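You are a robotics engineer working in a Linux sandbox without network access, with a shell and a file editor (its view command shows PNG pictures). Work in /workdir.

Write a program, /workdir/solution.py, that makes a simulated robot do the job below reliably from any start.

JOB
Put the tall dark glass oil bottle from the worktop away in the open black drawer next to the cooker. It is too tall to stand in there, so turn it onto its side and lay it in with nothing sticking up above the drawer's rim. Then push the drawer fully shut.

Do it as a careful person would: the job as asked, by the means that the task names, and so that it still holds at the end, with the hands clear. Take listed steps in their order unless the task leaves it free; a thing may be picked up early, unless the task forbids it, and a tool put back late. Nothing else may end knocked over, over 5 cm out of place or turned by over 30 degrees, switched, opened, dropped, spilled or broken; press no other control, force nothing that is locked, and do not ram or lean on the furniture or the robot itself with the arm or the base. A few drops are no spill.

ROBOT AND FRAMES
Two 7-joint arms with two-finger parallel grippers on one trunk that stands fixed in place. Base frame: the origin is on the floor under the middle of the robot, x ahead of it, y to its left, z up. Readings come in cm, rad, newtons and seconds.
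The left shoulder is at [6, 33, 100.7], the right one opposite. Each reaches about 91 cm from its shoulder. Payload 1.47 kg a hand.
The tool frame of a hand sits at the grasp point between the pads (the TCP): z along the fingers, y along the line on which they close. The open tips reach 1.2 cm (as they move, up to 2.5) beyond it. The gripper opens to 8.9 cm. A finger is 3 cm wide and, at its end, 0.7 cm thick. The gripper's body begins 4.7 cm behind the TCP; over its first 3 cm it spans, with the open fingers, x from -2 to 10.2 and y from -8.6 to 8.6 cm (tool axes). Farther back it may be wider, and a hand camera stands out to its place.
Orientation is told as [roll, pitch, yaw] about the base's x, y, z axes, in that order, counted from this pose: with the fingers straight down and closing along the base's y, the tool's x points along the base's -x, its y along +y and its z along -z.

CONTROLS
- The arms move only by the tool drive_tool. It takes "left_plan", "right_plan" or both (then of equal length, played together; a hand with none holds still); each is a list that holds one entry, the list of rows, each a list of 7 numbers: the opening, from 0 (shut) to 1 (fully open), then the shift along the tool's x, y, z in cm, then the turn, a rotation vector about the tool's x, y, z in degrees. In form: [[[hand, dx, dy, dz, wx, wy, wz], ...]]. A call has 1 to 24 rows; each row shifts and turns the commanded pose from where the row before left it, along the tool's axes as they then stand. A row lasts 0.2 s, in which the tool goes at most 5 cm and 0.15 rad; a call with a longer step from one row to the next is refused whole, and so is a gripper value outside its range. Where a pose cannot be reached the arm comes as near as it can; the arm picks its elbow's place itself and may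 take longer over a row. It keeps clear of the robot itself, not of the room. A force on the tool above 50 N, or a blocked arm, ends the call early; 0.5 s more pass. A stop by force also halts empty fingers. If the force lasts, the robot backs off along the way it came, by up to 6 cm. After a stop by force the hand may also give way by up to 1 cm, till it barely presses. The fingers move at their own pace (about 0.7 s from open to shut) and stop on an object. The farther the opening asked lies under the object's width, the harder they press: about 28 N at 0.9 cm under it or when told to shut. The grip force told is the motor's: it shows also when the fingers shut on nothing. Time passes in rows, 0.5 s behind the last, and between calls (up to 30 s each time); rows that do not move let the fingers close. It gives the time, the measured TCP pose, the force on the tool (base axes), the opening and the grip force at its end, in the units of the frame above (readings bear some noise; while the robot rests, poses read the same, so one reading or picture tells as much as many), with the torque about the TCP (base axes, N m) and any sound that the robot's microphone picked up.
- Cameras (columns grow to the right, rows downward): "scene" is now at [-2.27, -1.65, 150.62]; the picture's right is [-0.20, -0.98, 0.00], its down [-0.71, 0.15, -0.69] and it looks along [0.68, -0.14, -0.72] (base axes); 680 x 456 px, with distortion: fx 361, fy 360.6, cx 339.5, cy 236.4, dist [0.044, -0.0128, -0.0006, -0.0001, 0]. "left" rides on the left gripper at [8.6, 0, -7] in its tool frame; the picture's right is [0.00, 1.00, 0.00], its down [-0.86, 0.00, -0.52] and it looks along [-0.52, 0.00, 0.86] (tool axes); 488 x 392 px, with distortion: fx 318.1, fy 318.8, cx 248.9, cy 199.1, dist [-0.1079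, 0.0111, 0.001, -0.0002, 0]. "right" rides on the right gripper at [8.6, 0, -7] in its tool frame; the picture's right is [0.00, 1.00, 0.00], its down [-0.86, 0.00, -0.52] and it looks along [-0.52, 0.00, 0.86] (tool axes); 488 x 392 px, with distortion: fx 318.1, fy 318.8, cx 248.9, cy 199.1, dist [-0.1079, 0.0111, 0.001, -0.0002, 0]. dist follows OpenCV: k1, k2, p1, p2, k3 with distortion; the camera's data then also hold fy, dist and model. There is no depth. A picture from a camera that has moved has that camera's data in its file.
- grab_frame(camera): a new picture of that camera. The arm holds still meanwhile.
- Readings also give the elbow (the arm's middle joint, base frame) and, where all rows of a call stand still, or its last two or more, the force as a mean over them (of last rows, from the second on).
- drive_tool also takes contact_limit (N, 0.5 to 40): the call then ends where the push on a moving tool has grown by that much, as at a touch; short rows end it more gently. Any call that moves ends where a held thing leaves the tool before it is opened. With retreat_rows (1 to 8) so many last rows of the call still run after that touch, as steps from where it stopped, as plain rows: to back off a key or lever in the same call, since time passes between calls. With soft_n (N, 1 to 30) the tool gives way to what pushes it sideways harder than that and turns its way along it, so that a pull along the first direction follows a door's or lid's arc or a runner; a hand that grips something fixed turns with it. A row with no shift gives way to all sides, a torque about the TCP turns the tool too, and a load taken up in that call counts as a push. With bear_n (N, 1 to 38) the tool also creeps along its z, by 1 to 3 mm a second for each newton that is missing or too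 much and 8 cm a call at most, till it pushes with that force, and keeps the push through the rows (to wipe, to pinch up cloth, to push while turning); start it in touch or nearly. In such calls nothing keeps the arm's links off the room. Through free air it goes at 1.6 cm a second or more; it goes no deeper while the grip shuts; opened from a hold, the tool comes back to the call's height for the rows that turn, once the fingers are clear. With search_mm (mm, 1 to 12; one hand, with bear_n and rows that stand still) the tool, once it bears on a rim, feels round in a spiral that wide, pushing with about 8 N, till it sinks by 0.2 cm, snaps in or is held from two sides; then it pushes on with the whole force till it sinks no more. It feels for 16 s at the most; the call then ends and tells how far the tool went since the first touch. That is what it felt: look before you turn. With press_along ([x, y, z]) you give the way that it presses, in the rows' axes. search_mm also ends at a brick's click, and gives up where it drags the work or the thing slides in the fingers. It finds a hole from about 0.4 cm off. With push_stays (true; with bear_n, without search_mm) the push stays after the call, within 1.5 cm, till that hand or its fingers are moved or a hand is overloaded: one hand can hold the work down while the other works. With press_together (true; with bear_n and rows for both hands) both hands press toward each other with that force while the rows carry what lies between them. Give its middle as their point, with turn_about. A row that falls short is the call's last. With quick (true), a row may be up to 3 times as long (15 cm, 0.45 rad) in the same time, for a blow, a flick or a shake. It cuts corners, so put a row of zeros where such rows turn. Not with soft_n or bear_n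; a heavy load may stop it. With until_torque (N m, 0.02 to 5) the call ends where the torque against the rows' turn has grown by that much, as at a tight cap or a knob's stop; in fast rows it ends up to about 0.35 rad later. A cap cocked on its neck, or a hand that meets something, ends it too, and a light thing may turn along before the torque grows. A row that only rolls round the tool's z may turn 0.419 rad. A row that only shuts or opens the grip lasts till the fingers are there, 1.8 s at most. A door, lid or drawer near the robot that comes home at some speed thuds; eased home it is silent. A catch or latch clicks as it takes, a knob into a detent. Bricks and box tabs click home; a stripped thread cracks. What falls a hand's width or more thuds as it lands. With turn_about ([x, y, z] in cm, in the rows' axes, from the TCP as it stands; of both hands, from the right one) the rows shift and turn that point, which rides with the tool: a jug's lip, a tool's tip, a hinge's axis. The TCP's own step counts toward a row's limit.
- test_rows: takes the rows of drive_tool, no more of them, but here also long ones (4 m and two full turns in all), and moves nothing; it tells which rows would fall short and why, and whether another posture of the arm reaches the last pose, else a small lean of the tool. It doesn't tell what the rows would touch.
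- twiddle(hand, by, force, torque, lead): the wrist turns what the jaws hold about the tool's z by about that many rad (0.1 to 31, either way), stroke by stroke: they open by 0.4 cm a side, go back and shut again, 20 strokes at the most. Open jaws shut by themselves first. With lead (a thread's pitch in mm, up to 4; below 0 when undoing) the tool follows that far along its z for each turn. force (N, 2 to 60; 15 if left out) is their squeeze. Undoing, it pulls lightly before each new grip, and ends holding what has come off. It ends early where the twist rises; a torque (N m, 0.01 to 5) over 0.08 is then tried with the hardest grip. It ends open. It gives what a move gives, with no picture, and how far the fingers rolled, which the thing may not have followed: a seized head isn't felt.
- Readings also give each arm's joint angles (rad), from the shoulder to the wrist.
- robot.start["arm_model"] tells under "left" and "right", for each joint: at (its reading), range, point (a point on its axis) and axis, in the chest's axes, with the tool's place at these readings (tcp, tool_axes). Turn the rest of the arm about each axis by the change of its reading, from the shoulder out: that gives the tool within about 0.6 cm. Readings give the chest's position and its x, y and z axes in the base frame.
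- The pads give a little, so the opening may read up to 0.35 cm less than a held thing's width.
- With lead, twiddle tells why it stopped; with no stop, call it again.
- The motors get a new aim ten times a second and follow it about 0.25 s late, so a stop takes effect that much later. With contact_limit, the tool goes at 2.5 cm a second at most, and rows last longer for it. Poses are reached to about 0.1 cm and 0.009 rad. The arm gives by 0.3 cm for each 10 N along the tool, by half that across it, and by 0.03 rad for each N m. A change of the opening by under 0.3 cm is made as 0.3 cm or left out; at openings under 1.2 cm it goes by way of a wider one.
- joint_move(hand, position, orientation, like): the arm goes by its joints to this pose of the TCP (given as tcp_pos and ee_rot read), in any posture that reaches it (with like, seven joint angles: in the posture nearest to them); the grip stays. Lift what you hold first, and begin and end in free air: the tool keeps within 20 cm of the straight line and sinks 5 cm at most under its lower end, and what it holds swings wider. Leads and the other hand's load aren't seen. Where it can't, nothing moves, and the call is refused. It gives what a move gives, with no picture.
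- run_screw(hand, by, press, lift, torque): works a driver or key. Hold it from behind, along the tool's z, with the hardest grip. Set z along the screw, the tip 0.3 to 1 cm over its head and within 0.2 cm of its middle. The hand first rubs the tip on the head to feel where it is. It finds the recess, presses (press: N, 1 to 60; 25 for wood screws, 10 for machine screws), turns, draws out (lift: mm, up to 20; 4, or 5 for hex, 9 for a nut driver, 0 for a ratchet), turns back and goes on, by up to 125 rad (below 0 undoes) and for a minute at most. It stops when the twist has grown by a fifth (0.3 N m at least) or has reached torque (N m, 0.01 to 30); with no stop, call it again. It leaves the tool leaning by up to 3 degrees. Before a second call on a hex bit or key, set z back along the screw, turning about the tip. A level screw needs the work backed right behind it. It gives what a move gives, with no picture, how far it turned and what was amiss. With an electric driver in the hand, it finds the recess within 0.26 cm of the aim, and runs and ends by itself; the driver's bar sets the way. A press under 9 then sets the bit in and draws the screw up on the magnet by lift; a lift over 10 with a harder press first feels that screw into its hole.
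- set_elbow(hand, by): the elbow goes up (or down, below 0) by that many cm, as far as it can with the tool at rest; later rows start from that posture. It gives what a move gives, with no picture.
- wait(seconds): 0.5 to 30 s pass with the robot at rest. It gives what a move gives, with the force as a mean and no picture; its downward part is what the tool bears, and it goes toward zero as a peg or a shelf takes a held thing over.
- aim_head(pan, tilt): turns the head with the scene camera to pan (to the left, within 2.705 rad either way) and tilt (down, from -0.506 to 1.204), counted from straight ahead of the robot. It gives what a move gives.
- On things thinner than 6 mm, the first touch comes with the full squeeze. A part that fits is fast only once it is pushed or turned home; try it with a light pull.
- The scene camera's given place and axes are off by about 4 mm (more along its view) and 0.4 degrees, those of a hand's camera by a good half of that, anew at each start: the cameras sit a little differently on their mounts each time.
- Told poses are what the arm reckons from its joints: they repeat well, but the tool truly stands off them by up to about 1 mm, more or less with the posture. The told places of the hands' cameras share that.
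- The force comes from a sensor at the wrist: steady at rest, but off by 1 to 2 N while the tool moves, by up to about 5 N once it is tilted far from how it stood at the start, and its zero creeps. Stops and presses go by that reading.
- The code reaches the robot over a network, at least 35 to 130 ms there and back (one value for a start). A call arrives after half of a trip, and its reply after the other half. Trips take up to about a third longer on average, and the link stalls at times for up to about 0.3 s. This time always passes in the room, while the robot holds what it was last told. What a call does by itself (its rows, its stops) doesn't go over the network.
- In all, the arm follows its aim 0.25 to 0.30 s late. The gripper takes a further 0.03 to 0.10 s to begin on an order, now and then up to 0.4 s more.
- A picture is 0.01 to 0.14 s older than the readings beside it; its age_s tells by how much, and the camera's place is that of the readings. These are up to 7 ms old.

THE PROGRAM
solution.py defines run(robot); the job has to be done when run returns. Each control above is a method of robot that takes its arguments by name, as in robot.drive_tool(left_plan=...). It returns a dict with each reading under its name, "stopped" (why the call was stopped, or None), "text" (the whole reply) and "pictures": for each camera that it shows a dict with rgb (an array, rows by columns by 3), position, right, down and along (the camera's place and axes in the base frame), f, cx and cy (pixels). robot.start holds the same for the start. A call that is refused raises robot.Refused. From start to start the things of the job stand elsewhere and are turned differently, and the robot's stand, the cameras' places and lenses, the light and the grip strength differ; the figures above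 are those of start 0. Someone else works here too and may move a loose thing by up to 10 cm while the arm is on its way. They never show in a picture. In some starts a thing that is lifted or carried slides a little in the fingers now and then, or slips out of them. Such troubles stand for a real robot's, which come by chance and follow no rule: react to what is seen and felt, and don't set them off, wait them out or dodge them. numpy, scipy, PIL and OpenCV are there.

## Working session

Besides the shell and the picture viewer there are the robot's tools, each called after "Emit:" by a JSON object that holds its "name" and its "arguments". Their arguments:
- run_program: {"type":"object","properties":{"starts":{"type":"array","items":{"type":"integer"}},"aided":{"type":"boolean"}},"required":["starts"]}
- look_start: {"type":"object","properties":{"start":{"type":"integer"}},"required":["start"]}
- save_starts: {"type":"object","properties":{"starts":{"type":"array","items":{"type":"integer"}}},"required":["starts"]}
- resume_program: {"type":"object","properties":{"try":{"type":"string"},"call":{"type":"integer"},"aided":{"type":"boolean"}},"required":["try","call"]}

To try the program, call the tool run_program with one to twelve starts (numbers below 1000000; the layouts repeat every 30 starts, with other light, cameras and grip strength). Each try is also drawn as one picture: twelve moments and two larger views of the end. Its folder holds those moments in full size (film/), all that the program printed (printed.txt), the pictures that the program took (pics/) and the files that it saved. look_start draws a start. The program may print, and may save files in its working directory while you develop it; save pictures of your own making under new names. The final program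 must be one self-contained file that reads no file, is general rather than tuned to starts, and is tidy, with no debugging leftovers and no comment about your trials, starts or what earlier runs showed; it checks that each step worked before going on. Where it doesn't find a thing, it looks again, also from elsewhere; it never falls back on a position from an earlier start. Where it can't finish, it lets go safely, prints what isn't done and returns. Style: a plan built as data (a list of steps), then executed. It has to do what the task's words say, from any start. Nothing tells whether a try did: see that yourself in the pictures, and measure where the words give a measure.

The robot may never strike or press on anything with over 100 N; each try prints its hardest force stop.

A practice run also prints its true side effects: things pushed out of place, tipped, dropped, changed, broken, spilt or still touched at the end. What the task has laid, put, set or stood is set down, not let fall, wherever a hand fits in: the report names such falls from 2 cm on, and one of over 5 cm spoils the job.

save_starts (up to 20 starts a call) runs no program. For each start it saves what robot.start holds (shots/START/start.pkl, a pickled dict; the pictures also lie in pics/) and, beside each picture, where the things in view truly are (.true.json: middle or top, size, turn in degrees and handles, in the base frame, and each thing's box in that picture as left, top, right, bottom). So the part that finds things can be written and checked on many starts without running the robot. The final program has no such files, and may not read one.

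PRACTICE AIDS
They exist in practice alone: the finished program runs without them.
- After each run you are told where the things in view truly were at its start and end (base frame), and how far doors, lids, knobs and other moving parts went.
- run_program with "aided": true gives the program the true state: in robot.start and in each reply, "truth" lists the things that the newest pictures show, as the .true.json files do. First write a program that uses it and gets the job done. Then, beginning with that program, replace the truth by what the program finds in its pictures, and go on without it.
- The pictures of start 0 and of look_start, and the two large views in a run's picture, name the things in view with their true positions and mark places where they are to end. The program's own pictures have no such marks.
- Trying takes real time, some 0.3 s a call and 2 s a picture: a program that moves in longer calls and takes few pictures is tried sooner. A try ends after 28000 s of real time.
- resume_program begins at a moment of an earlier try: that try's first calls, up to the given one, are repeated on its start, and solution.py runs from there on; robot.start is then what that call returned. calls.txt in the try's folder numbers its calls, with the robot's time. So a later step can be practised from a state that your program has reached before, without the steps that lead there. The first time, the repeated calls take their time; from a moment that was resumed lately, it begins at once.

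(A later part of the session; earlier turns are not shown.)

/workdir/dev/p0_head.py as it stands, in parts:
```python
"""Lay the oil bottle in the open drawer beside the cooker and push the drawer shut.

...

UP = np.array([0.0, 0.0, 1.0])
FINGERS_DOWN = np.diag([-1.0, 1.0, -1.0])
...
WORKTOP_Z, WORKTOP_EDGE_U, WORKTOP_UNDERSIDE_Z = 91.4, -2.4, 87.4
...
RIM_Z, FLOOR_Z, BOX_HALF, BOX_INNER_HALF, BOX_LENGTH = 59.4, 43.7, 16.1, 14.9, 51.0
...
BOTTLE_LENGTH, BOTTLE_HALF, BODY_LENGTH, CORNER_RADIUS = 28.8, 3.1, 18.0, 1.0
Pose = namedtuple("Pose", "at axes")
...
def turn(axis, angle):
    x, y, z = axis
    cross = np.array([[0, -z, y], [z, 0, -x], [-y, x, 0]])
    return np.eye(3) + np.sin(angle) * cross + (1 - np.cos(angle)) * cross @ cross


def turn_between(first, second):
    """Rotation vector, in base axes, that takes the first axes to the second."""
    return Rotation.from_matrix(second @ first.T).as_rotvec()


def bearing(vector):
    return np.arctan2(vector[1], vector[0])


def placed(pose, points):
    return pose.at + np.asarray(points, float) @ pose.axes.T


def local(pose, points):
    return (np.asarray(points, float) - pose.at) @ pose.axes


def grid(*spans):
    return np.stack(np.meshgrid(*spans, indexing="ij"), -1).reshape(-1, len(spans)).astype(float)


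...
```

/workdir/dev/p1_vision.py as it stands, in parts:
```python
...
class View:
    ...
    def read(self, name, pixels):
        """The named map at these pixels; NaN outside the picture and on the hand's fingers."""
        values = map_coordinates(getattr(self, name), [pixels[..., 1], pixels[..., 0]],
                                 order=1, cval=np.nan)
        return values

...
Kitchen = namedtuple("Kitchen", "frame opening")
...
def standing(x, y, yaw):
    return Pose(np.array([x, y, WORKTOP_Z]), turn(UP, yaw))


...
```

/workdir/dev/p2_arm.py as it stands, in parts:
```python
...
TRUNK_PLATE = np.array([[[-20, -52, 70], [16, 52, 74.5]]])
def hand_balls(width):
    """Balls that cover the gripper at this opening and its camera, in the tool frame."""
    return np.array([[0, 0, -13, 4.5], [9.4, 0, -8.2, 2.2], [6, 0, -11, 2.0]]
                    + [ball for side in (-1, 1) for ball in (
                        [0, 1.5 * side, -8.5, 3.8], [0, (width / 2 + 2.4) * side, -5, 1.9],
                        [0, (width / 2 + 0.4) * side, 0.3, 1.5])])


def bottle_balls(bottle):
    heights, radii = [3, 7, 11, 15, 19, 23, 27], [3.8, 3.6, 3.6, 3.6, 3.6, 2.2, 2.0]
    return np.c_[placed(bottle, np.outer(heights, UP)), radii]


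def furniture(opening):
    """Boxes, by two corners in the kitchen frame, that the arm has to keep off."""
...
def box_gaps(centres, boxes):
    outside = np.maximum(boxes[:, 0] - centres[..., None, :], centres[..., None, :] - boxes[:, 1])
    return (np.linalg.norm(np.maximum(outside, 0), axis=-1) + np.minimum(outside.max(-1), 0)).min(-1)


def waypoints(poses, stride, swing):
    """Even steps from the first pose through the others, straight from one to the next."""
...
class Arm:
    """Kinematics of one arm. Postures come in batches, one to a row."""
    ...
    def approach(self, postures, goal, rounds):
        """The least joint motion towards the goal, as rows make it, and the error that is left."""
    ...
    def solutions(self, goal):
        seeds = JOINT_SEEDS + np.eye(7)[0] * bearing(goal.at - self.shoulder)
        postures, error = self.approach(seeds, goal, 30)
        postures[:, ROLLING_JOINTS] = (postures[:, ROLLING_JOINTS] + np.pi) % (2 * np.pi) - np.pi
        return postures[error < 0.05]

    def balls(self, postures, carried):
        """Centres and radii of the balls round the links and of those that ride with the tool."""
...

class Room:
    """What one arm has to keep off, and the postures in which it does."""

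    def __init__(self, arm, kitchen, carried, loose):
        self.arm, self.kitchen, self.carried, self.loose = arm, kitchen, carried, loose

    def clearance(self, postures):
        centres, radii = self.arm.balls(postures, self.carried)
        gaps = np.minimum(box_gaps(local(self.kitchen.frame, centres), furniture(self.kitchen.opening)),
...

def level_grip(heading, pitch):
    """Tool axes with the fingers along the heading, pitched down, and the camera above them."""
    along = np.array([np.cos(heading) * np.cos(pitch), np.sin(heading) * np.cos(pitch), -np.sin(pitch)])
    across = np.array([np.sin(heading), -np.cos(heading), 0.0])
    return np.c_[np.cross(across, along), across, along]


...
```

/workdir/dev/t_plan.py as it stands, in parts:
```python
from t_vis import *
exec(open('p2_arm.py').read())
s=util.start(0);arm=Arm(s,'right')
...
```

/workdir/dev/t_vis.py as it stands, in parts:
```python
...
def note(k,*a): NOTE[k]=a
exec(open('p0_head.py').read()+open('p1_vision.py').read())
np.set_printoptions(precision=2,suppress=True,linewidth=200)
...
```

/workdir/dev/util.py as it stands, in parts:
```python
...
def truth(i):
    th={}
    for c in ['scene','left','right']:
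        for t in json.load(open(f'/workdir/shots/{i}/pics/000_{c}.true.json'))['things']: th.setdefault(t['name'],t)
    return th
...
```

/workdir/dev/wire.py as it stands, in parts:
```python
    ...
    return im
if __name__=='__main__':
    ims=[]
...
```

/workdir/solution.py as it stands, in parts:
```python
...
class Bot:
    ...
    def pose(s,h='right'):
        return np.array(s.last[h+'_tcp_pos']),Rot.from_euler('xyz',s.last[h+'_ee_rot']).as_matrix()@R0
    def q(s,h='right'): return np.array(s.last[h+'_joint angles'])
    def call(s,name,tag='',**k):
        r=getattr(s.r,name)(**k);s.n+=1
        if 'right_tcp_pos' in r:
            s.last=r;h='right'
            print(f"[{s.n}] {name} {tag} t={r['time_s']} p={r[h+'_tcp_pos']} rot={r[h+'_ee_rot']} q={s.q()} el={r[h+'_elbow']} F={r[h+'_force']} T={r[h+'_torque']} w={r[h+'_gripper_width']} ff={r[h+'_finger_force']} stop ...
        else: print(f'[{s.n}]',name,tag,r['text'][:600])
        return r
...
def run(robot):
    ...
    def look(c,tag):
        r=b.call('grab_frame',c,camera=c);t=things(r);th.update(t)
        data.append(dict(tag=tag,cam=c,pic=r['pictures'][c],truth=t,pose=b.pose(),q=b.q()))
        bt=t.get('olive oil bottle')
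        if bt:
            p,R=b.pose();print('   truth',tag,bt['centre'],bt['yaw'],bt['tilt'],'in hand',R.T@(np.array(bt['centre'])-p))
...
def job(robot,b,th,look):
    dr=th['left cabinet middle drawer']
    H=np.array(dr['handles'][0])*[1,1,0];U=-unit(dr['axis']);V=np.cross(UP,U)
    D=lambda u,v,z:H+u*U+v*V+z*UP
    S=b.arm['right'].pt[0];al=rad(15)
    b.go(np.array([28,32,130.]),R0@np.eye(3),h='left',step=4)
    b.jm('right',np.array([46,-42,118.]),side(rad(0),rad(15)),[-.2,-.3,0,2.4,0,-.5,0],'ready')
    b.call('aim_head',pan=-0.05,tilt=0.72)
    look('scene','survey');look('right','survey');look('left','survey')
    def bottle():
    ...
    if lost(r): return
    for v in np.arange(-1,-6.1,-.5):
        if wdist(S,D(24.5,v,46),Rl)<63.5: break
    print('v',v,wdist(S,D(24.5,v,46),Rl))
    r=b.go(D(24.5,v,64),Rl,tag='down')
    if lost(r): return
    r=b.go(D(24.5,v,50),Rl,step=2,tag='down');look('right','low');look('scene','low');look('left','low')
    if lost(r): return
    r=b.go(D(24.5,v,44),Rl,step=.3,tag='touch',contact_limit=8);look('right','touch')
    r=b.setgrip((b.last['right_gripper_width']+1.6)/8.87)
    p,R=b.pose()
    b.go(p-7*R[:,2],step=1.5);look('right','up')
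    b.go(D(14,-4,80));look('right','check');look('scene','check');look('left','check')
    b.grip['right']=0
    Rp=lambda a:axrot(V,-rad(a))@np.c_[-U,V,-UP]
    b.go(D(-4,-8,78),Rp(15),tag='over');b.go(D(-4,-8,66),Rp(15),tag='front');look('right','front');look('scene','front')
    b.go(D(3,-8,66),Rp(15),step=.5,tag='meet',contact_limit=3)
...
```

View /tmp/m.png

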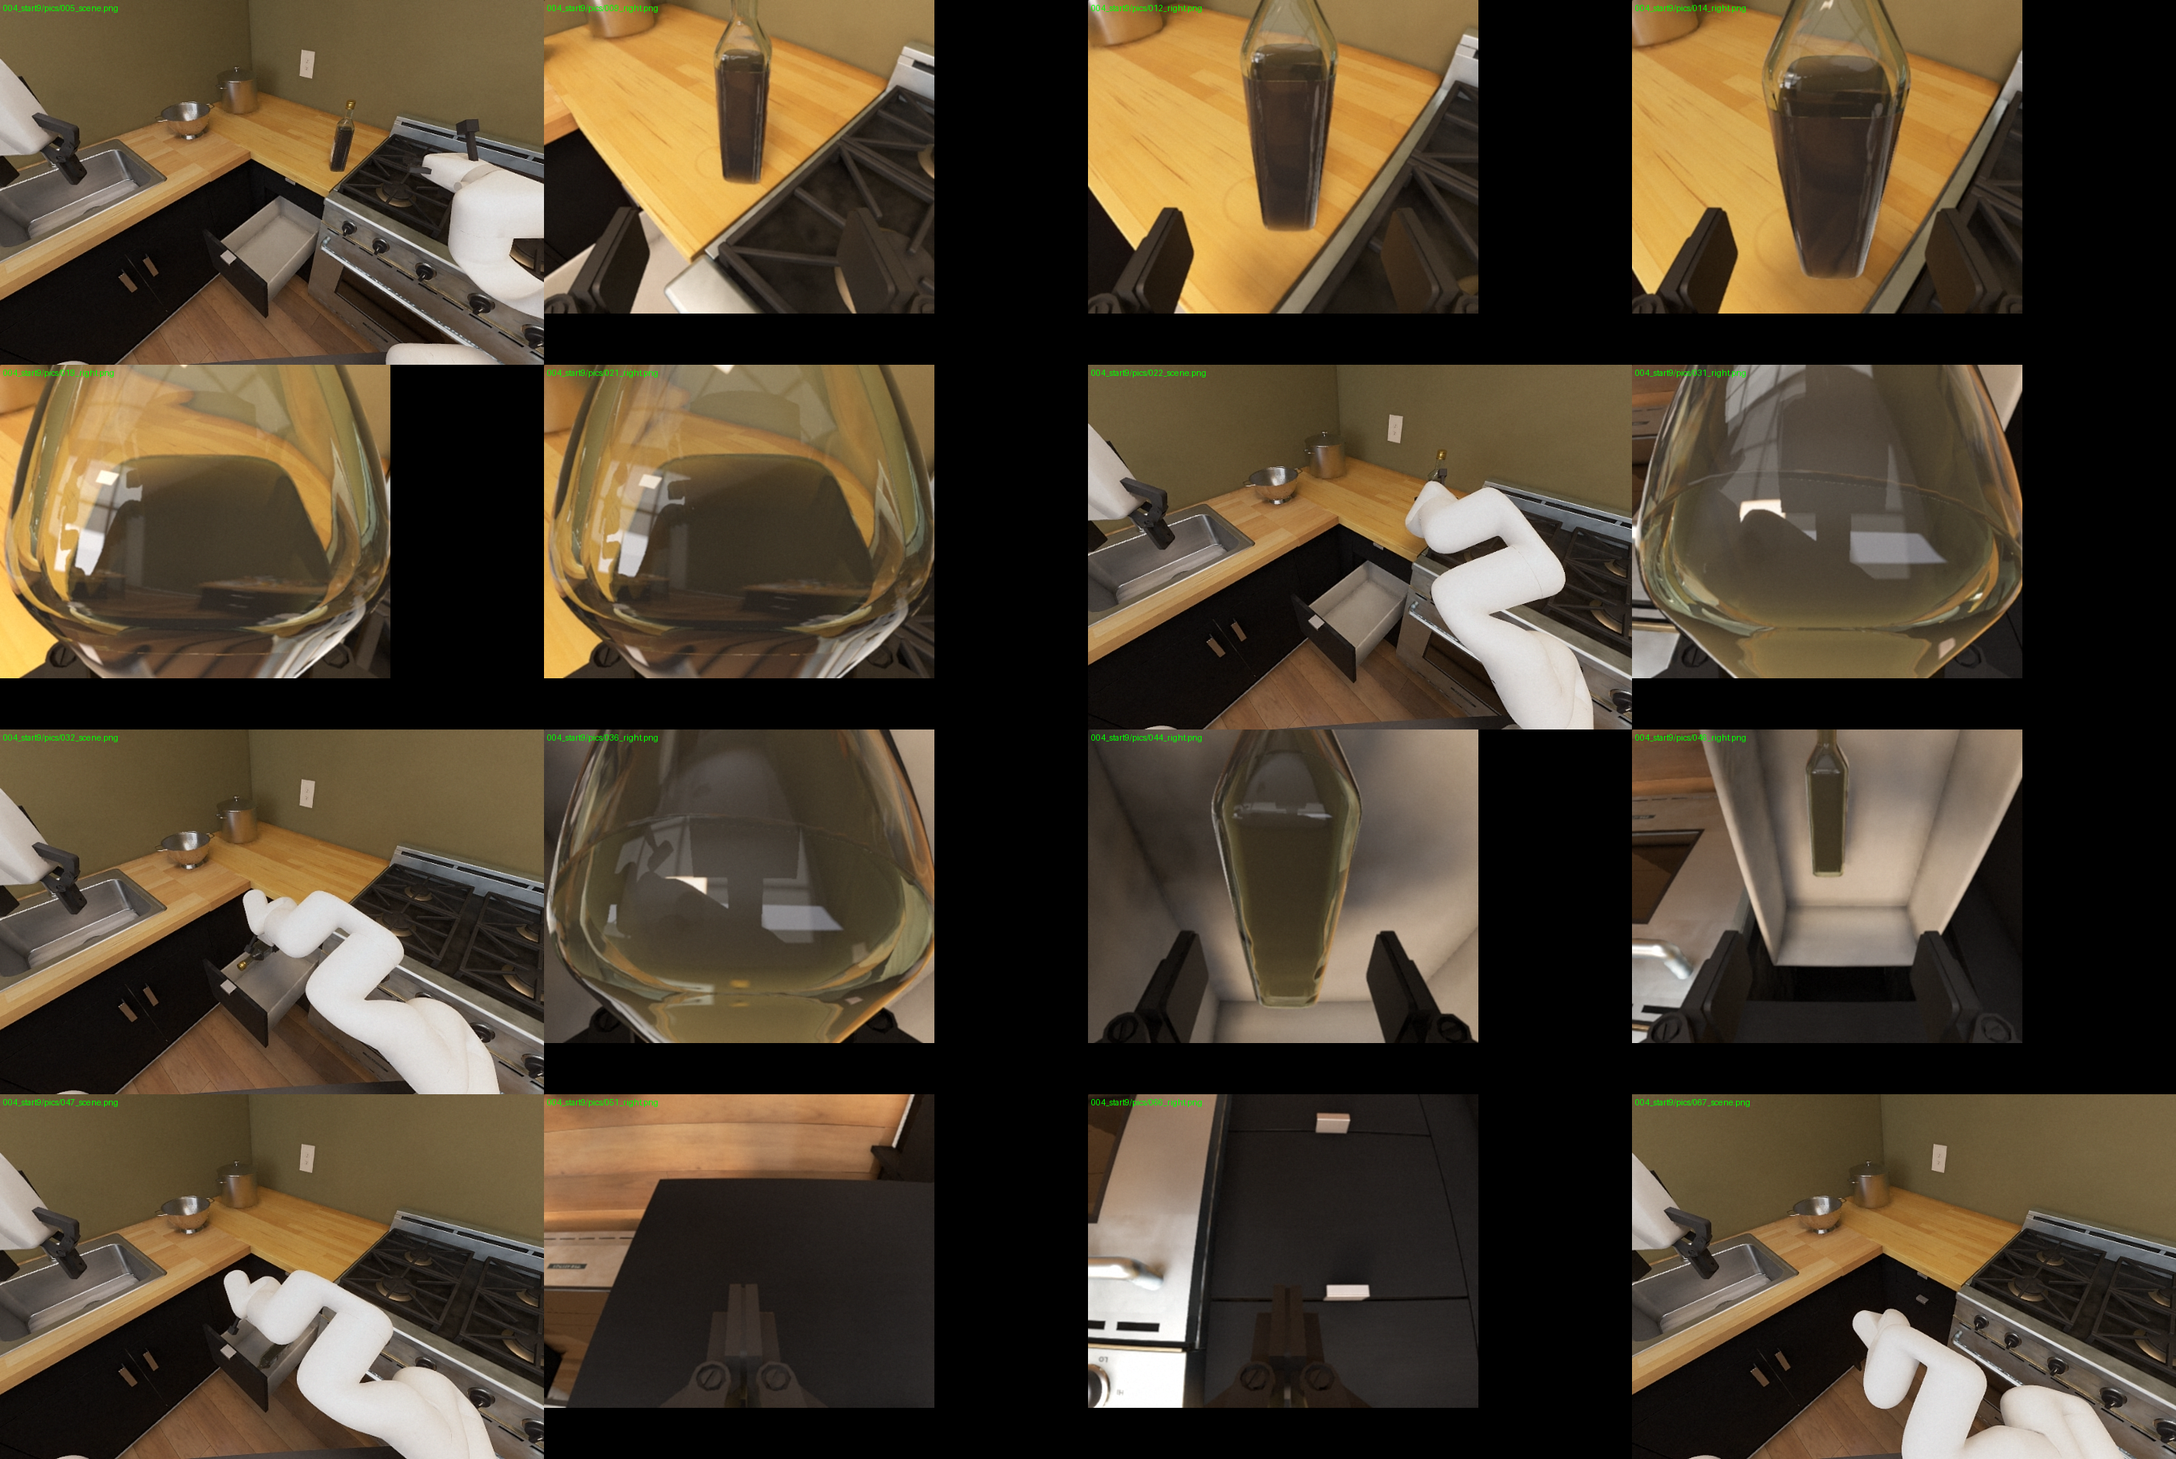

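```bash
cd /workdir/dev && python3 - <<'EOF'
s=open('p2_arm.py').read()
a=s.index('class Room:'); b=s.index('def level_grip')
s=s[:a]+'''Route = namedtuple("Route", "merit posture poses")


class Room:
    """What one arm has to keep off, and the postures in which it does."""

    def __init__(self, arm, kitchen, carried, loose):
        self.arm, self.kitchen, self.carried, self.loose = arm, kitchen, carried, loose

    def clearance(self, postures):
        centres, radii = self.arm.balls(postures, self.carried)
        gaps = np.minimum(box_gaps(local(self.kitchen.frame, centres), furniture(self.kitchen.opening)),
                          box_gaps(centres, TRUNK_PLATE))
        apart = np.linalg.norm(centres[:, :, None] - self.loose[:, :3], axis=-1) - self.loose[:, 3]
        return (np.minimum(gaps, apart.min(-1)) - radii).min(1)

    def sweep_is_clear(self, first, second):
        gaps = self.clearance(np.linspace(first, second, 40))
        return gaps.min() >= min(3.0, gaps[0] - 0.3, gaps[-1] - 0.3)

    def trace(self, postures, poses):
        """The postures that rows pass through along these poses, and which of them keep up."""
        stages, kept_up = [postures], np.ones(len(postures), bool)
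        for pose in waypoints(poses, 1.5, 0.08):
            postures, error = self.arm.approach(postures, pose, 2)
            stages.append(postures)
            kept_up &= error < 0.15
        return np.array(stages), kept_up

    def merits(self, stages):
        """How roomy, smooth and upright each course is; minus infinity where it will not do."""
        gap = self.clearance(stages.reshape(-1, 7)).reshape(stages.shape[:2]).min(0)
        slack = np.minimum(stages - self.arm.low, self.arm.high - stages).min((0, 2))
        jerk = abs(np.diff(stages, axis=0, prepend=stages[:1])).max((0, 2))
        askew = abs(stages[..., [2, 4, 6]]).mean(0) @ [0.8, 0.3, 0.15]
        merit = np.minimum(gap, 4) + 3 * np.minimum(slack, 0.5) - 6 * jerk - askew
        return np.where((slack > 0.12) & (gap > 0.5) & (jerk < 0.45), merit, -np.inf)

    def allows(self, posture, poses):
        stages, kept_up = self.trace(np.array([posture]), [self.arm.pose(posture), *poses])
        return kept_up[0] and np.isfinite(self.merits(stages)[0])

    def routes(self, poses, hardest, bonus=0.0):
        """Postures at the first pose from which rows lead through all the others.

        They are solved for at poses[hardest] and traced from there to both ends.
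        """
        postures = self.arm.solutions(poses[hardest])
        if not len(postures):
            return []
        before, kept_up = self.trace(postures, poses[hardest::-1])
        after, keeps_up = self.trace(postures, poses[hardest:])
        merits = self.merits(np.concatenate([before[::-1], after]))
        return [Route(merit + bonus, posture, poses)
                for merit, posture, good in zip(merits, before[-1], kept_up & keeps_up)
                if good and np.isfinite(merit)]


'''
open('p2_arm.py','w').write(s)
h=open('p0_head.py').read()
if 'def combined' not in h:
    h=h.replace('''def grid(*spans):''','''def combined(outer, inner):
    """The pose that inner, given in the frame of outer, has in the frame of the base."""
    return Pose(placed(outer, inner.at), outer.axes @ inner.axes)


def inverse(pose):
    return Pose(-pose.at @ pose.axes, pose.axes.T)


def grid(*spans):''')
    h=h.replace('UP = np.array([0.0, 0.0, 1.0])','AHEAD, LEFT, UP = np.eye(3)')
open('p0_head.py','w').write(h)
EOF
cat > p3_job.py <<'EOF'
# ---------------------------------------------------------------------------------------------
# Moving

FULL_WIDTH = 8.87
HOME = np.array([-0.35, -0.45, 0.0, 2.5, 0.0, -0.3, 0.0])
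IDLE_POSE = Pose(np.array([28.0, 34.0, 132.0]), FINGERS_DOWN)


class Setback(Exception):
    """A step has not worked. The plan goes on at the step resume, or ends if there is none."""

    def __init__(self, reason, resume=None):
        super().__init__(reason)
        self.resume = resume


class Hand:
    """One arm's controls and its newest readings."""

    def __init__(self, robot, side):
        self.robot, self.side, self.reply = robot, side, robot.start
        self.arm = Arm(robot.start, side)
        self.opening = 1.0
        self.heard = ""

    def reading(self, name):
        return np.array(self.reply[f"{self.side}_{name}"], float)

    @property
    def pose(self):
        axes = Rotation.from_euler("xyz", self.reading("ee_rot")).as_matrix() @ FINGERS_DOWN
        return Pose(self.reading("tcp_pos"), axes)

    @property
    def posture(self):
        return self.reading("joint angles")

    @property
    def width(self):
        return float(self.reading("gripper_width"))

    def is_at(self, goal, within=1.5):
        return (np.linalg.norm(self.pose.at - goal.at) < within
                and np.linalg.norm(turn_between(self.pose.axes, goal.axes)) < 0.045)

    def play(self, rows, **options):
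        rows = [[self.opening, *map(float, row)] for row in rows]
        self.reply = self.robot.drive_tool(**{f"{self.side}_plan": [rows]}, **options)
        self.heard += self.reply["text"].partition("heard")[2]
        return self.reply["stopped"]

    def set_width(self, width):
        self.opening = float(np.clip(width / FULL_WIDTH, 0, 1))
        self.play([np.zeros(6)])

    def rest(self, seconds=0.5):
        """Stand still, and give the mean force on the tool."""
        self.reply = self.robot.wait(seconds=seconds)
        return self.reading("force")

    def drive(self, poses, stride=3.0, **options):
        """Go straight through the poses. Gives why the hand stopped short, or None."""
        path = waypoints([self.pose, *poses], stride, 0.1)
        for first in range(0, len(path), 24):
            part = [self.pose, *path[first:first + 24]]
            steps = [combined(inverse(before), after) for before, after in zip(part, part[1:])]
            stopped = self.play([[*step.at, *np.degrees(Rotation.from_matrix(step.axes).as_rotvec())]
                                 for step in steps], **options)
            if stopped or not self.is_at(part[-1]):
                return stopped or "the arm fell short"
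        return None

    def swing(self, posture):
        """Go by the joints to this posture. Tells whether the hand got there."""
        goal = self.arm.pose(posture)
        orientation = Rotation.from_matrix(goal.axes @ FINGERS_DOWN).as_euler("xyz")
        try:
            self.reply = self.robot.joint_move(hand=self.side, position=goal.at.tolist(),
                                               orientation=orientation.tolist(), like=posture.tolist())
        except self.robot.Refused:
            return False
        return self.is_at(goal)


class Job:
    """What is known so far, and the moves that the steps share."""

    def __init__(self, robot):
        self.robot = robot
        self.hand, self.idle = Hand(robot, "right"), Hand(robot, "left")
        self.kitchen = None
        self.bottle = None
        self.held = None
        self.route = None

    def look(self, camera):
        return View(self.robot.grab_frame(camera=camera)["pictures"][camera], camera)

    def glance(self, pan, tilt):
        self.robot.aim_head(pan=pan, tilt=tilt)
        return self.look("scene")

    def in_kitchen(self, at, axes):
        return combined(self.kitchen.frame, Pose(np.array(at, float), axes))

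    def room(self, mind_bottle=True):
        carried = hand_balls(self.hand.width)
        centres, radii = self.idle.arm.balls(self.idle.posture[None], hand_balls(FULL_WIDTH))
        loose = np.c_[centres[0], radii]
        if self.held is not None:
            carried = np.vstack([carried, bottle_balls(self.held)])
        elif self.bottle is not None and mind_bottle:
            loose = np.vstack([loose, bottle_balls(self.bottle)])
        return Room(self.hand.arm, self.kitchen, carried, loose)

    def enter(self, routes, resume=None):
        """Take up the best of these routes whose beginning the arm can swing to freely."""
        room = self.room()
        for route in sorted(routes, key=lambda route: -route.merit)[:60]:
            for stops in ([route.posture], [HOME, route.posture]):
                legs = zip([self.hand.posture, *stops], stops)
                if all(room.sweep_is_clear(*leg) for leg in legs) and all(map(self.hand.swing, stops)):
                    note("enter", len(routes), route.merit, route.posture, len(stops))
                    self.route = route
                    return
        raise Setback("the arm has no clear way", resume)

    def travel(self, poses, resume=None, **options):
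        note("allows", self.room(False).allows(self.hand.posture, poses))
        stopped = self.hand.drive(poses, **options)
        if self.held is not None and self.hand.width < 4.5:
            self.held = None
            raise Setback("the bottle has slipped out of the fingers", recover_bottle)
        if stopped:
            raise Setback(stopped, resume)


# ---------------------------------------------------------------------------------------------
# The steps

GRIP_HEIGHT = 12.5
LIFT = 3.0
HEAD_AIMS = [(-0.05, 0.72), (0.35, 0.8), (-0.5, 0.8), (0.0, 1.05), (0.9, 0.8), (-1.0, 0.8)]


def level_grip(heading, pitch):
    """Tool axes with the fingers along the heading, pitched down, and the camera above them."""
    return turn(UP, heading) @ turn(LEFT, pitch - np.pi / 2) @ np.diag([1.0, -1.0, -1.0])


def backed(pose, distance, rise=0.0):
    return Pose(pose.at - distance * pose.axes[:, 2] + rise * UP, pose.axes)


def clear_view(job):
    job.idle.drive([IDLE_POSE])
    if not job.hand.swing(HOME):
        raise Setback("the right arm cannot take up its starting posture")


def locate_drawer(job):
    views = [View(picture, camera) for camera, picture in job.robot.start["pictures"].items()]
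    for aim in HEAD_AIMS:
        views.append(job.glance(*aim))
        job.kitchen = find_drawer(views)
        if job.kitchen:
            note("kitchen", job.kitchen)
            return
    raise Setback("no open drawer is in sight")


def locate_bottle(job):
    for aim in HEAD_AIMS[:3]:
        bottle, score = find_standing(job.glance(*aim), job.kitchen)
        note("bottle", bottle, score)
        if score > 0.5:
            job.bottle = bottle
            return
    raise Setback("no bottle is in sight")


def hub(job):
    at = placed(job.kitchen.frame, [-22, -3, WORKTOP_Z + GRIP_HEIGHT + LIFT])
    return Pose(at, level_grip(bearing(at - job.hand.arm.shoulder), np.radians(15)))


def side_grasp_routes(job):
    """Ways to take the upright bottle from the side, the better the squarer to its faces."""
    room, middle = job.room(mind_bottle=False), placed(job.bottle, GRIP_HEIGHT * UP)
    outward = bearing(middle - job.hand.arm.shoulder)
    askew = (bearing(job.bottle.axes[:, 0]) - outward + np.pi / 4) % (np.pi / 2) - np.pi / 4
    routes = []
    for short in (0.0, 1.0, 2.0):
        for share in (1.0, 0.75, 0.5, 0.25, 0.0):
            for pitch in np.radians([15, 8]):
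                grasp = backed(Pose(middle, level_grip(outward + share * askew, pitch)), short)
                poses = [backed(grasp, 22), grasp, backed(grasp, 0, LIFT), hub(job)]
                routes += room.routes(poses, 1, 8 * (share - 1) * abs(askew) - 2 * short + 4 * pitch)
            if len(routes) > 20:
                return routes
    return routes


def sight_bottle(job):
    """Fit the bottle anew in the hand's picture. Gives how far it stands from where it was."""
    bottle, score = find_standing(job.look("right"), job.kitchen)
    note("bottle", bottle, score)
    if score < 0.45:
        job.hand.drive([backed(job.hand.pose, 12, 4)])
        raise Setback("the bottle is not in front of the hand", locate_bottle)
    shift, job.bottle = bottle.at - job.bottle.at, bottle
    return shift


def face_bottle(job):
    job.enter(side_grasp_routes(job))
    sight_bottle(job)


def reach_bottle(job):
    job.enter(side_grasp_routes(job))
    grasp = job.route.poses[1]
    for distance in (22, 14, 7):
        job.travel([backed(grasp, distance)], face_bottle)
        shift = sight_bottle(job)
        if np.linalg.norm(shift) > 2.0:
            job.travel([backed(grasp, 22)])
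            raise Setback("the bottle has been moved", reach_bottle)
        grasp = Pose(grasp.at + shift, grasp.axes)
    job.travel([backed(grasp, 6), grasp], stride=1.0)


def lift_bottle(job):
    hand = job.hand
    empty = hand.rest()
    hand.set_width(0)
    if not 5.4 < hand.width < 8.3:
        hand.set_width(FULL_WIDTH)
        job.travel([backed(hand.pose, 22)])
        raise Setback("the fingers have missed the bottle", face_bottle)
    upright = Pose(job.bottle.at, turn(UP, bearing(hand.pose.axes[:, 2])))
    job.held = combined(inverse(hand.pose), upright)
    job.travel([backed(hand.pose, 0, LIFT)], stride=1.0)
    note("weight", empty - hand.rest())


def carry_bottle(job):
    job.travel([hub(job)], stride=2.5)


def laying_routes(job):
    """Ways to lower the held bottle, on its side, between the drawer's front and the worktop."""
    room, routes = job.room(), []
    grip = combined(Pose(-BOTTLE_LENGTH / 2 * UP, np.eye(3)), inverse(job.held))
    for yaw, roll, v in ((0, 0, -2), (0, 8, -3), (25, 8, -3), (0, 14, -3), (25, 0, -4), (25, 14, -3),
                         (180, 0, -2), (180, -10, -3)):
        axes = turn(UP, np.radians(yaw)) @ turn(AHEAD, np.radians(roll)) @ turn(LEFT, -np.pi / 2) @ turn(UP, np.pi)
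        middles = [(-25, v, 94), (-20, v, 76), (-20, v, 51), (-20, v, FLOOR_Z + BOTTLE_HALF - 0.6)]
        poses = [combined(job.in_kitchen(middle, axes), grip) for middle in middles]
        routes += room.routes(poses, 3, -0.08 * abs(roll) - 0.02 * abs(yaw))
    return routes


def turn_bottle(job):
    job.enter(laying_routes(job))


def lay_bottle(job):
    hand = job.hand
    _, over, low, floor = job.route.poses
    job.travel([over, low], stride=2.0)
    stopped = hand.drive([backed(floor, 0, -1.5)], stride=0.3, contact_limit=6)
    note("touch", stopped, hand.pose.at - floor.at)
    if not stopped or hand.pose.at[2] > floor.at[2] + 2.5:
        raise Setback("the bottle does not come to rest on the drawer's floor")
    job.bottle, job.held = combined(hand.pose, job.held), None
    hand.set_width(hand.width + 1.8)
    job.travel([backed(hand.pose, 7)], stride=1.5)
    job.travel([low._replace(at=low.at + 12 * UP), backed(over, 6)])


def inspect_bottle(job):
    job.look("right")


def recover_bottle(job):
    job.hand.rest(1.5)
    job.look("right")
    job.look("scene")
    job.hand.set_width(FULL_WIDTH)
    job.travel([backed(job.hand.pose, 15, 5)])
    job.look("right")
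    job.hand.swing(HOME)
    job.look("scene")
    raise Setback("starting anew", locate_bottle)


def pushing_pose(job, u, v, z, lean):
    return job.in_kitchen([u, v, z], turn(LEFT, -np.radians(lean)) @ FINGERS_DOWN)


def face_drawer(job):
    job.hand.set_width(0)
    shut = job.room()
    shut.kitchen, shut.carried = job.kitchen._replace(opening=-8), hand_balls(0)
    start = -job.kitchen.opening - 6
    routes = []
    for v in (-8, 8):
        for lean in (30, 15):
            poses = [pushing_pose(job, start, v, 80, lean), pushing_pose(job, start, v, 65.5, lean),
                     pushing_pose(job, -4.5, v, 65.5, 42)]
            routes += shut.routes(poses, 2, 0.02 * lean)
    job.enter(routes)
    job.travel([job.route.poses[1]], stride=2.0)


def push_drawer(job):
    hand, near = job.hand, job.route.poses[2]
    stopped = hand.drive([near], stride=0.5, contact_limit=38)
    note("push", stopped, local(job.kitchen.frame, hand.pose.at))
    home = Pose(near.at + 4.5 * job.kitchen.frame.axes[:, 0], near.axes)
    stopped = hand.drive([home], stride=0.2, contact_limit=20)
    note("home", stopped, local(job.kitchen.frame, hand.pose.at), hand.heard)
    job.kitchen = job.kitchen._replace(opening=0.0)


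def withdraw(job):
    near = job.route.poses[2]
    job.travel([Pose(near.at + job.kitchen.frame.axes @ [-14, 0, 8], near.axes)], stride=2.0)
    job.look("right")
    job.hand.set_width(FULL_WIDTH)


PLAN = [
    ("clear the view", clear_view),
    ("find the open drawer", locate_drawer),
    ("find the bottle", locate_bottle),
    ("look at the bottle from near by", face_bottle),
    ("reach round the bottle", reach_bottle),
    ("grip and lift the bottle", lift_bottle),
    ("carry the bottle over the drawer", carry_bottle),
    ("turn the bottle onto its side", turn_bottle),
    ("lay the bottle in the drawer", lay_bottle),
    ("see that the bottle lies below the rim", inspect_bottle),
    ("bring the fingers to the drawer's face", face_drawer),
    ("push the drawer shut", push_drawer),
    ("draw back and see that the drawer stays shut", withdraw),
]


def run(robot):
    job, actions = Job(robot), [action for _, action in PLAN]
    action, setbacks = actions[0], 0
    while True:
        try:
            note("step", action.__name__)
            action(job)
            if action is actions[-1]:
                return
            action = actions[actions.index(action) + 1]
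        except Setback as setback:
            setbacks += 1
            print(action.__name__, setback)
            if setback.resume is None or setbacks > 8:
                return
            action = setback.resume
EOF
cat > probe.py <<'EOF'


# ---- development only: logging wrapper ----
import pickle, sys, traceback
np.set_printoptions(precision=2, suppress=True, linewidth=220)
_LOG = None; _TRUTH = {}; _DATA = []; _STEP = ['']; _N = [0]
SPY = True
def _things(r):
    t = r.get('truth') or []
    if isinstance(t, dict): t = t['things']
    return {x['name']: x for x in t}
def note(key, *a):
    if key == 'step': _STEP[0] = a[0]
    if key == 'bottle':
        b = a[0]; t = _TRUTH.get('olive oil bottle')
        a = (b.at, b.axes[:, 2], round(np.degrees(bearing(b.axes[:, 0])), 1), *a[1:])
        if t: a += ('ERR', placed(b, 14.4 * UP) - t['centre'], round((a[2] - t['yaw'] + 45) % 90 - 45, 1))
    if key == 'kitchen':
        k = a[0]; a = (k.frame.at, round(np.degrees(bearing(k.frame.axes[:, 0])), 2), round(k.opening, 2))
        t = _TRUTH.get('left cabinet middle drawer')
        if t: a += ('ERR', (k.frame.at - np.array(t['handles'][0]) * [1, 1, 0]) @ turn(UP, -np.pi / 4) - [42.35, 0, 0])
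    print('#', key, *a, file=_LOG, flush=True)
class _Probe:
    def __init__(s, r):
        s._r = r; s.start = r.start; s.Refused = r.Refused; s.last = r.start; _TRUTH.update(_things(r.start)); s.aided = bool(_TRUTH)
    def pose(s):
        return Pose(np.array(s.last['right_tcp_pos']), Rotation.from_euler('xyz', s.last['right_ee_rot']).as_matrix() @ FINGERS_DOWN)
    def __getattr__(s, name):
        def call(**k):
            _N[0] += 1
            try: r = getattr(s._r, name)(**k)
            except s._r.Refused as e:
                print(f'[{_N[0]}] REFUSED', name, str(e)[:300], file=_LOG, flush=True); raise
            if name == 'grab_frame':
                t = _things(r); _TRUTH.update(t); c = k['camera']; b = t.get('olive oil bottle')
                _DATA.append(dict(tag=_STEP[0], n=_N[0], cam=c, pic={a: v for a, v in r['pictures'][c].items()}, truth=t, pose=tuple(s.pose()), width=s.last['right_gripper_width']))
                print(f'[{_N[0]}] pic {c}', *(('truth', b['centre'], b['yaw'], b['tilt'], 'in hand', local(s.pose(), b['centre'])) if b else ()), file=_LOG, flush=True)
            elif 'right_tcp_pos' in r:
                s.last = r; h = 'left' if 'left_plan' in k or k.get('hand') == 'left' else 'right'
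                extra = [l[:160] for l in r['text'].split('\n') if 'heard' in l or 'out of reach' in l or 'short' in l]
                print(f"[{_N[0]}] {name[:5]} {h[0]} t={r['time_s']} p={r[h+'_tcp_pos']} q={np.array(r[h+'_joint angles'])} F={r[h+'_force']} T={r[h+'_torque']} w={r[h+'_gripper_width']} ff={r[h+'_finger_force']}", r['stopped'] or '', *extra, file=_LOG, flush=True)
                if SPY and s.aided and h == 'right' and name in ('drive_tool', 'joint_move') and 5 < r['right_gripper_width'] < 7.6 and r['right_finger_force'] > 10:
                    s.grab_frame(camera='right')
            return r
        return call
_run = run
def run(robot):
    global _LOG
    _LOG = open('log.txt', 'w')
    try: _run(_Probe(robot))
    except Exception:
        traceback.print_exc(file=_LOG); traceback.print_exc(file=sys.stdout)
    finally:
        _LOG.close()
        for d in _DATA: d['pic']['rgb'] = cv2.imencode('.png', np.asarray(d['pic']['rgb']))[1]
        pickle.dump(_DATA, open('data.pkl', 'wb'))
EOF
cat > mk.sh <<'EOF'
#!/bin/bash
cd /workdir/dev
if [ "$1" = final ]; then
  cat p0_head.py p1_vision.py p2_arm.py p3_job.py | grep -vE '^\s*note\(' > ../solution.py
else
  cat p0_head.py p1_vision.py p2_arm.py p3_job.py probe.py > ../solution.py
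fi
python3 -m py_compile ../solution.py && wc -l ../solution.py
EOF
chmod +x mk.sh; ./mk.sh dev
cat > fake.py <<'EOF'
"""Kinematic stand-in for the robot, with true poses instead of vision, to check the planning."""
import sys,time,util
exec(''.join(open(f).read() for f in ('p0_head.py','p1_vision.py','p2_arm.py','p3_job.py')))
np.set_printoptions(precision=2,suppress=True,linewidth=220)
VERB=False;NOTES=[]
def note(*a):
    NOTES.append(a)
    if VERB: print('#',*a)
def tk(i):
    h=np.array(util.truth(i%30)['left cabinet middle drawer']['handles'][0])*[1,1,0]
    return Kitchen(Pose(h+42.35*np.array([1,-1,0])/2**.5,turn(UP,-np.pi/4)),40.)
class Fake:
    class Refused(Exception): pass
    def __init__(s,i):
        s.start=util.start(i);s.arm={h:Arm(s.start,h) for h in('left','right')};s.q={h:np.array(s.start[h+'_joint angles']) for h in s.arm};s.w={'left':8.87,'right':8.87};s.k=tk(i)
    def rep(s,stop=None):
        r=dict(stopped=stop,text='')
        for h in s.arm:
            p=s.arm[h].pose(s.q[h]);r[h+'_tcp_pos']=p.at;r[h+'_ee_rot']=Rotation.from_matrix(p.axes@FINGERS_DOWN).as_euler('xyz');r[h+'_joint angles']=s.q[h];r[h+'_gripper_width']=s.w[h];r[h+'_force']=np.zeros(3);r[h+'_torque']=np.zeros(3)
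        return r
    def drive_tool(s,**k):
        h='left' if 'left_plan' in k else 'right';p=s.arm[h].pose(s.q[h]);stop=None
        for row in k[h+'_plan'][0]:
            p=combined(p,Pose(np.array(row[1:4]),Rotation.from_rotvec(np.radians(row[4:])).as_matrix()))
            s.q[h]=s.arm[h].approach(s.q[h][None],p,3)[0][0]
            s.w[h]=row[0]*8.87 if row[0] or (p.at[2]<90 and s.w[h]!=6.1) else 6.1
            if k.get('contact_limit') and p.at[2]<46.6: stop='force';break
        if VERB: print('  rows',h,len(k[h+'_plan'][0]),local(s.k.frame,p.at),s.q[h])
        return s.rep(stop)
    def joint_move(s,hand,position,orientation,like):
        if VERB: print('  swing',np.array(like)-s.q[hand])
        s.q[hand]=np.array(like);return s.rep()
    def wait(s,seconds): return s.rep()
    def aim_head(s,**k): return s.rep()
    def grab_frame(s,camera): return dict(pictures=s.start['pictures'])
View=lambda *a:None
def sim(i,shift=(0,0),yaw=None):
    global find_drawer,find_standing
    t=util.truth(i)['olive oil bottle'];NOTES.clear()
    find_drawer=lambda v:tk(i)
    find_standing=lambda v,k,*a:(standing(t['centre'][0]+shift[0],t['centre'][1]+shift[1],np.radians(t['yaw'] if yaw is None else yaw)),1.)
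    t0=time.time();run(Fake(i))
    print(i,round(time.time()-t0,1),'D',round(np.hypot(t['centre'][0]+shift[0]-6,t['centre'][1]+shift[1]+33),1),[(a[1],round(a[2],1),a[4]) for a in NOTES if a[0]=='enter'],''.join('+-'[not a[1]] for a in NOTES if a[0]=='allows'),flush=True)
if __name__=='__main__':
    VERB=len(sys.argv)==2
    for i in (map(int,sys.argv[1:]) if len(sys.argv)>1 else range(30)): sim(i)
EOF
python3 fake.py 0
```

```text
885 ../solution.py
# step clear_view
  rows left 8 [-65.61  -2.35 131.99] [ 0.68 -0.49 -0.32  1.34 -0.2   2.27 -2.87]
  swing [-1.55 -0.02  0.46  0.79  0.2  -2.12  2.42]
# step locate_drawer
# kitchen Kitchen(frame=Pose(at=array([ 76.05, -10.75,   0.  ]), axes=array([[ 0.71,  0.71,  0.  ],
       [-0.71,  0.71,  0.  ],
       [ 0.  ,  0.  ,  1.  ]])), opening=40.0)
# step locate_bottle
# bottle Pose(at=array([ 82.9, -11.2,  91.4]), axes=array([[-0.98,  0.19,  0.  ],
       [-0.19, -0.98,  0.  ],
       [ 0.  ,  0.  ,  1.  ]])) 1.0
# step face_bottle
  swing [ 0.95  0.47 -0.14 -0.08  0.44 -0.34 -0.29]
# enter 43 5.928902821971316 [ 0.6   0.02 -0.14  2.42  0.44 -0.64 -0.29] 1
# bottle Pose(at=array([ 82.9, -11.2,  91.4]), axes=array([[-0.98,  0.19,  0.  ],
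       [-0.19, -0.98,  0.  ],
       [ 0.  ,  0.  ,  1.  ]])) 1.0
# step reach_bottle
  swing [0. 0. 0. 0. 0. 0. 0.]
# enter 43 5.928902821971316 [ 0.6   0.02 -0.14  2.42  0.44 -0.64 -0.29] 1
# allows True
  rows right 1 [ -6.72 -13.09 109.59] [ 0.6   0.02 -0.14  2.42  0.44 -0.64 -0.29]
# bottle Pose(at=array([ 82.9, -11.2,  91.4]), axes=array([[-0.98,  0.19,  0.  ],
       [-0.19, -0.98,  0.  ],
       [ 0.  ,  0.  ,  1.  ]])) 1.0
# allows True
  rows right 3 [ -2.39  -6.69 107.52] [ 0.54  0.27 -0.17  2.16  0.3  -0.61 -0.16]
# bottle Pose(at=array([ 82.9, -11.2,  91.4]), axes=array([[-0.98,  0.19,  0.  ],
       [-0.19, -0.98,  0.  ],
       [ 0.  ,  0.  ,  1.  ]])) 1.0
# allows True
  rows right 3 [  1.39  -1.08 105.71] [ 0.48  0.49 -0.16  1.89  0.25 -0.54 -0.1 ]
# bottle Pose(at=array([ 82.9, -11.2,  91.4]), axes=array([[-0.98,  0.19,  0.  ],
       [-0.19, -0.98,  0.  ],
       [ 0.  ,  0.  ,  1.  ]])) 1.0
# allows True
  rows right 8 [  5.17   4.53 103.9 ] [ 0.44  0.72 -0.16  1.56  0.23 -0.44 -0.08]
# step lift_bottle
  rows right 1 [  5.17   4.53 103.9 ] [ 0.44  0.72 -0.16  1.56  0.23 -0.44 -0.08]
# allows False
  rows right 3 [  5.17   4.53 106.9 ] [ 0.46  0.68 -0.18  1.55  0.25 -0.38 -0.09]
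# weight [0. 0. 0.]
# step carry_bottle
# allows True
  rows right 12 [-22.   -3.  106.9] [ 0.51  0.19  0.1   2.3   0.02 -0.66 -0.03]
# step turn_bottle
  swing [ 0.13  0.27 -0.04 -0.76 -0.32  1.68 -1.93]
# enter 98 3.7632189950926556 [ 0.64  0.46  0.06  1.55 -0.3   1.02 -1.96] 1
# step lay_bottle
# allows True
  rows right 23 [-18.28  -3.2   51.  ] [ 0.62  1.4  -0.07  1.24 -0.39  0.38 -1.82]
  rows right 22 [-18.28  -3.2   46.42] [ 0.62  1.57 -0.07  1.06 -0.38  0.39 -1.83]
# touch force [-0.   -0.    0.22]
  rows right 1 [-18.28  -3.2   46.42] [ 0.62  1.57 -0.07  1.06 -0.38  0.39 -1.83]
# allows True
  rows right 5 [-19.92  -3.96  53.18] [ 0.66  1.3  -0.09  1.37 -0.4   0.35 -1.78]
# allows True
  rows right 11 [-19.69  -3.85  81.8 ] [ 0.6   0.61  0.02  1.68 -0.34  0.73 -1.94]
# step inspect_bottle
# step face_drawer
  rows right 1 [-19.69  -3.85  81.8 ] [ 0.6   0.61  0.02  1.68 -0.34  0.73 -1.94]
  swing [ 0.53  0.13  0.03 -0.18 -0.22  0.45  1.04]
# enter 42 5.4419581542880096 [ 1.13  0.74  0.05  1.5  -0.56  1.18 -0.89] 1
# allows True
  rows right 8 [-46.   -8.   65.5] [ 1.14  1.03  0.02  1.42 -0.61  0.99 -0.78]
# step push_drawer
  rows right 24 [-34.   -8.   65.5] [ 1.03  0.97 -0.08  1.59 -0.71  0.85 -0.83]
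  rows right 24 [-22.   -8.   65.5] [ 0.91  0.96 -0.18  1.64 -0.8   0.73 -0.89]
  rows right 24 [-10.   -8.   65.5] [ 0.78  1.03 -0.27  1.58 -0.87  0.63 -0.97]
  rows right 11 [-4.5 -8.  65.5] [ 0.71  1.07 -0.3   1.52 -0.89  0.59 -1.02]
# push None [-4.5 -8.  65.5]
  rows right 23 [-0.  -8.  65.5] [ 0.62  1.11 -0.31  1.45 -0.89  0.56 -1.09]
# home None [-0.  -8.  65.5] 
# step withdraw
# allows False
  rows right 11 [-18.5  -8.   73.5] [ 0.93  0.8  -0.23  1.72 -0.83  0.82 -0.95]
  rows right 1 [-18.5  -8.   73.5] [ 0.93  0.8  -0.23  1.72 -0.83  0.82 -0.95]
0 1.6 D 79.9 [(43, np.float64(5.9), 1), (43, np.float64(5.9), 1), (98, np.float64(3.8), 1), (42, np.float64(5.4), 1)] ++++-+++++-
```

```bash
cd /workdir/dev && sed -i 's/round(a\[2\],1),a\[4\]/float(round(a[2],1)),a[4]/' fake.py && python3 fake.py
```

```text
0 1.6 D 79.9 [(43, 5.9, 1), (43, 5.9, 1), (98, 3.8, 1), (42, 5.4, 1)] ++++-+++++-
1 1.8 D 72.1 [(30, 5.5, 1), (30, 5.5, 1), (115, 4.2, 1), (64, 5.4, 1)] ++++-+++++-
2 1.5 D 84.9 [(44, 5.8, 1), (44, 5.8, 1), (98, 3.8, 1), (42, 5.4, 1)] ++++-+++++-
3 1.2 D 82.4 [(25, 4.3, 1), (25, 4.3, 1), (21, 2.1, 1), (40, 5.4, 1)] ++++-+++++-
4 1.5 D 66.9 [(26, 4.9, 1), (26, 4.9, 1), (98, 3.8, 1), (42, 5.4, 1)] ++++-+++++-
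5 2.0 D 67.3 [(40, 4.9, 1), (40, 4.9, 1), (138, 4.1, 1), (43, 5.4, 1)] ++++-+++++-
6 1.5 D 68.4 [(33, 4.8, 1), (33, 4.9, 1), (98, 3.8, 1), (42, 5.4, 1)] ++++-+++++-
7 2.2 D 88.9 [(31, 2.4, 1), (31, 2.4, 1), (115, 4.2, 1), (64, 5.4, 1)] ++++-+++++-
8 1.0 D 88.3 [(25, 3.9, 1), (25, 4.2, 1), (21, 2.1, 1), (40, 5.4, 1)] ++++-+++++-
9 1.4 D 73.1 [(41, 5.8, 1), (41, 5.8, 1), (88, 3.5, 1), (40, 5.4, 1)] ++++-+++++-
10 1.5 D 78.2 [(25, 4.9, 1), (25, 4.9, 1), (98, 3.8, 1), (42, 5.4, 1)] ++++-+++++-
11 1.6 D 79.8 [(22, 3.8, 1), (22, 4.2, 1), (87, 2.4, 1), (40, 5.4, 1)] ++++-+++++-
12 2.0 D 84.7 [(41, 4.3, 1), (41, 4.3, 1), (98, 3.8, 1), (42, 5.4, 1)] ++++-+++++-
13 1.5 D 76.0 [(27, 4.0, 1), (27, 4.8, 1), (88, 3.5, 1), (40, 5.4, 1)] ++++-+++++-
14 1.5 D 79.0 [(23, 3.2, 1), (23, 3.2, 1), (87, 3.5, 1), (40, 5.4, 1)] ++++-+++++-
15 2.3 D 88.7 [(32, 2.5, 1), (32, 2.5, 1), (115, 4.2, 1), (64, 5.4, 1)] ++++-+++++-
16 1.8 D 83.3 [(27, 5.4, 1), (27, 5.4, 1), (115, 4.2, 1), (64, 5.4, 1)] ++++-+++++-
17 1.1 D 76.3 [(46, 5.4, 1), (46, 5.4, 1), (21, 2.0, 1), (40, 5.4, 1)] ++++-+++++-
18 1.5 D 82.3 [(27, 5.2, 1), (27, 5.2, 1), (98, 3.8, 1), (42, 5.4, 1)] ++++-+++++-
19 1.8 D 87.7 [(42, 4.6, 1), (42, 4.6, 1), (98, 3.8, 1), (42, 5.4, 1)] ++++-+++++-
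20 1.6 D 81.4 [(27, 5.4, 1), (27, 5.4, 1), (98, 3.8, 1), (42, 5.4, 1)] ++++-+++++-
21 1.5 D 78.2 [(44, 5.4, 1), (44, 5.4, 1), (98, 3.8, 1), (42, 5.4, 1)] ++++-+++++-
22 1.9 D 89.4 [(23, 3.1, 1), (23, 3.1, 1), (123, 4.2, 1), (49, 5.4, 1)] ++++-+++++-
23 1.7 D 82.1 [(26, 4.3, 1), (26, 4.6, 1), (98, 3.8, 1), (42, 5.4, 1)] ++++-+++++-
24 2.0 D 78.1 [(52, 3.4, 1), (52, 3.4, 1), (123, 4.2, 1), (49, 5.4, 1)] ++++-+++++-
25 1.3 D 72.2 [(42, 5.9, 1), (42, 5.9, 1), (88, 3.5, 1), (40, 5.4, 1)] ++++-+++++-
26 1.8 D 70.3 [(32, 4.7, 1), (32, 4.7, 1), (115, 4.2, 1), (64, 5.4, 1)] ++++-+++++-
27 1.5 D 74.5 [(23, 5.2, 1), (23, 5.2, 1), (98, 3.8, 1), (42, 5.4, 1)] ++++-+++++-
28 1.9 D 75.2 [(39, 3.1, 1), (39, 3.1, 1), (98, 3.8, 1), (42, 5.4, 1)] ++++-+++++-
29 1.6 D 80.7 [(22, 3.6, 1), (22, 3.6, 1), (98, 3.8, 1), (42, 5.4, 1)] ++++-+++++-
```

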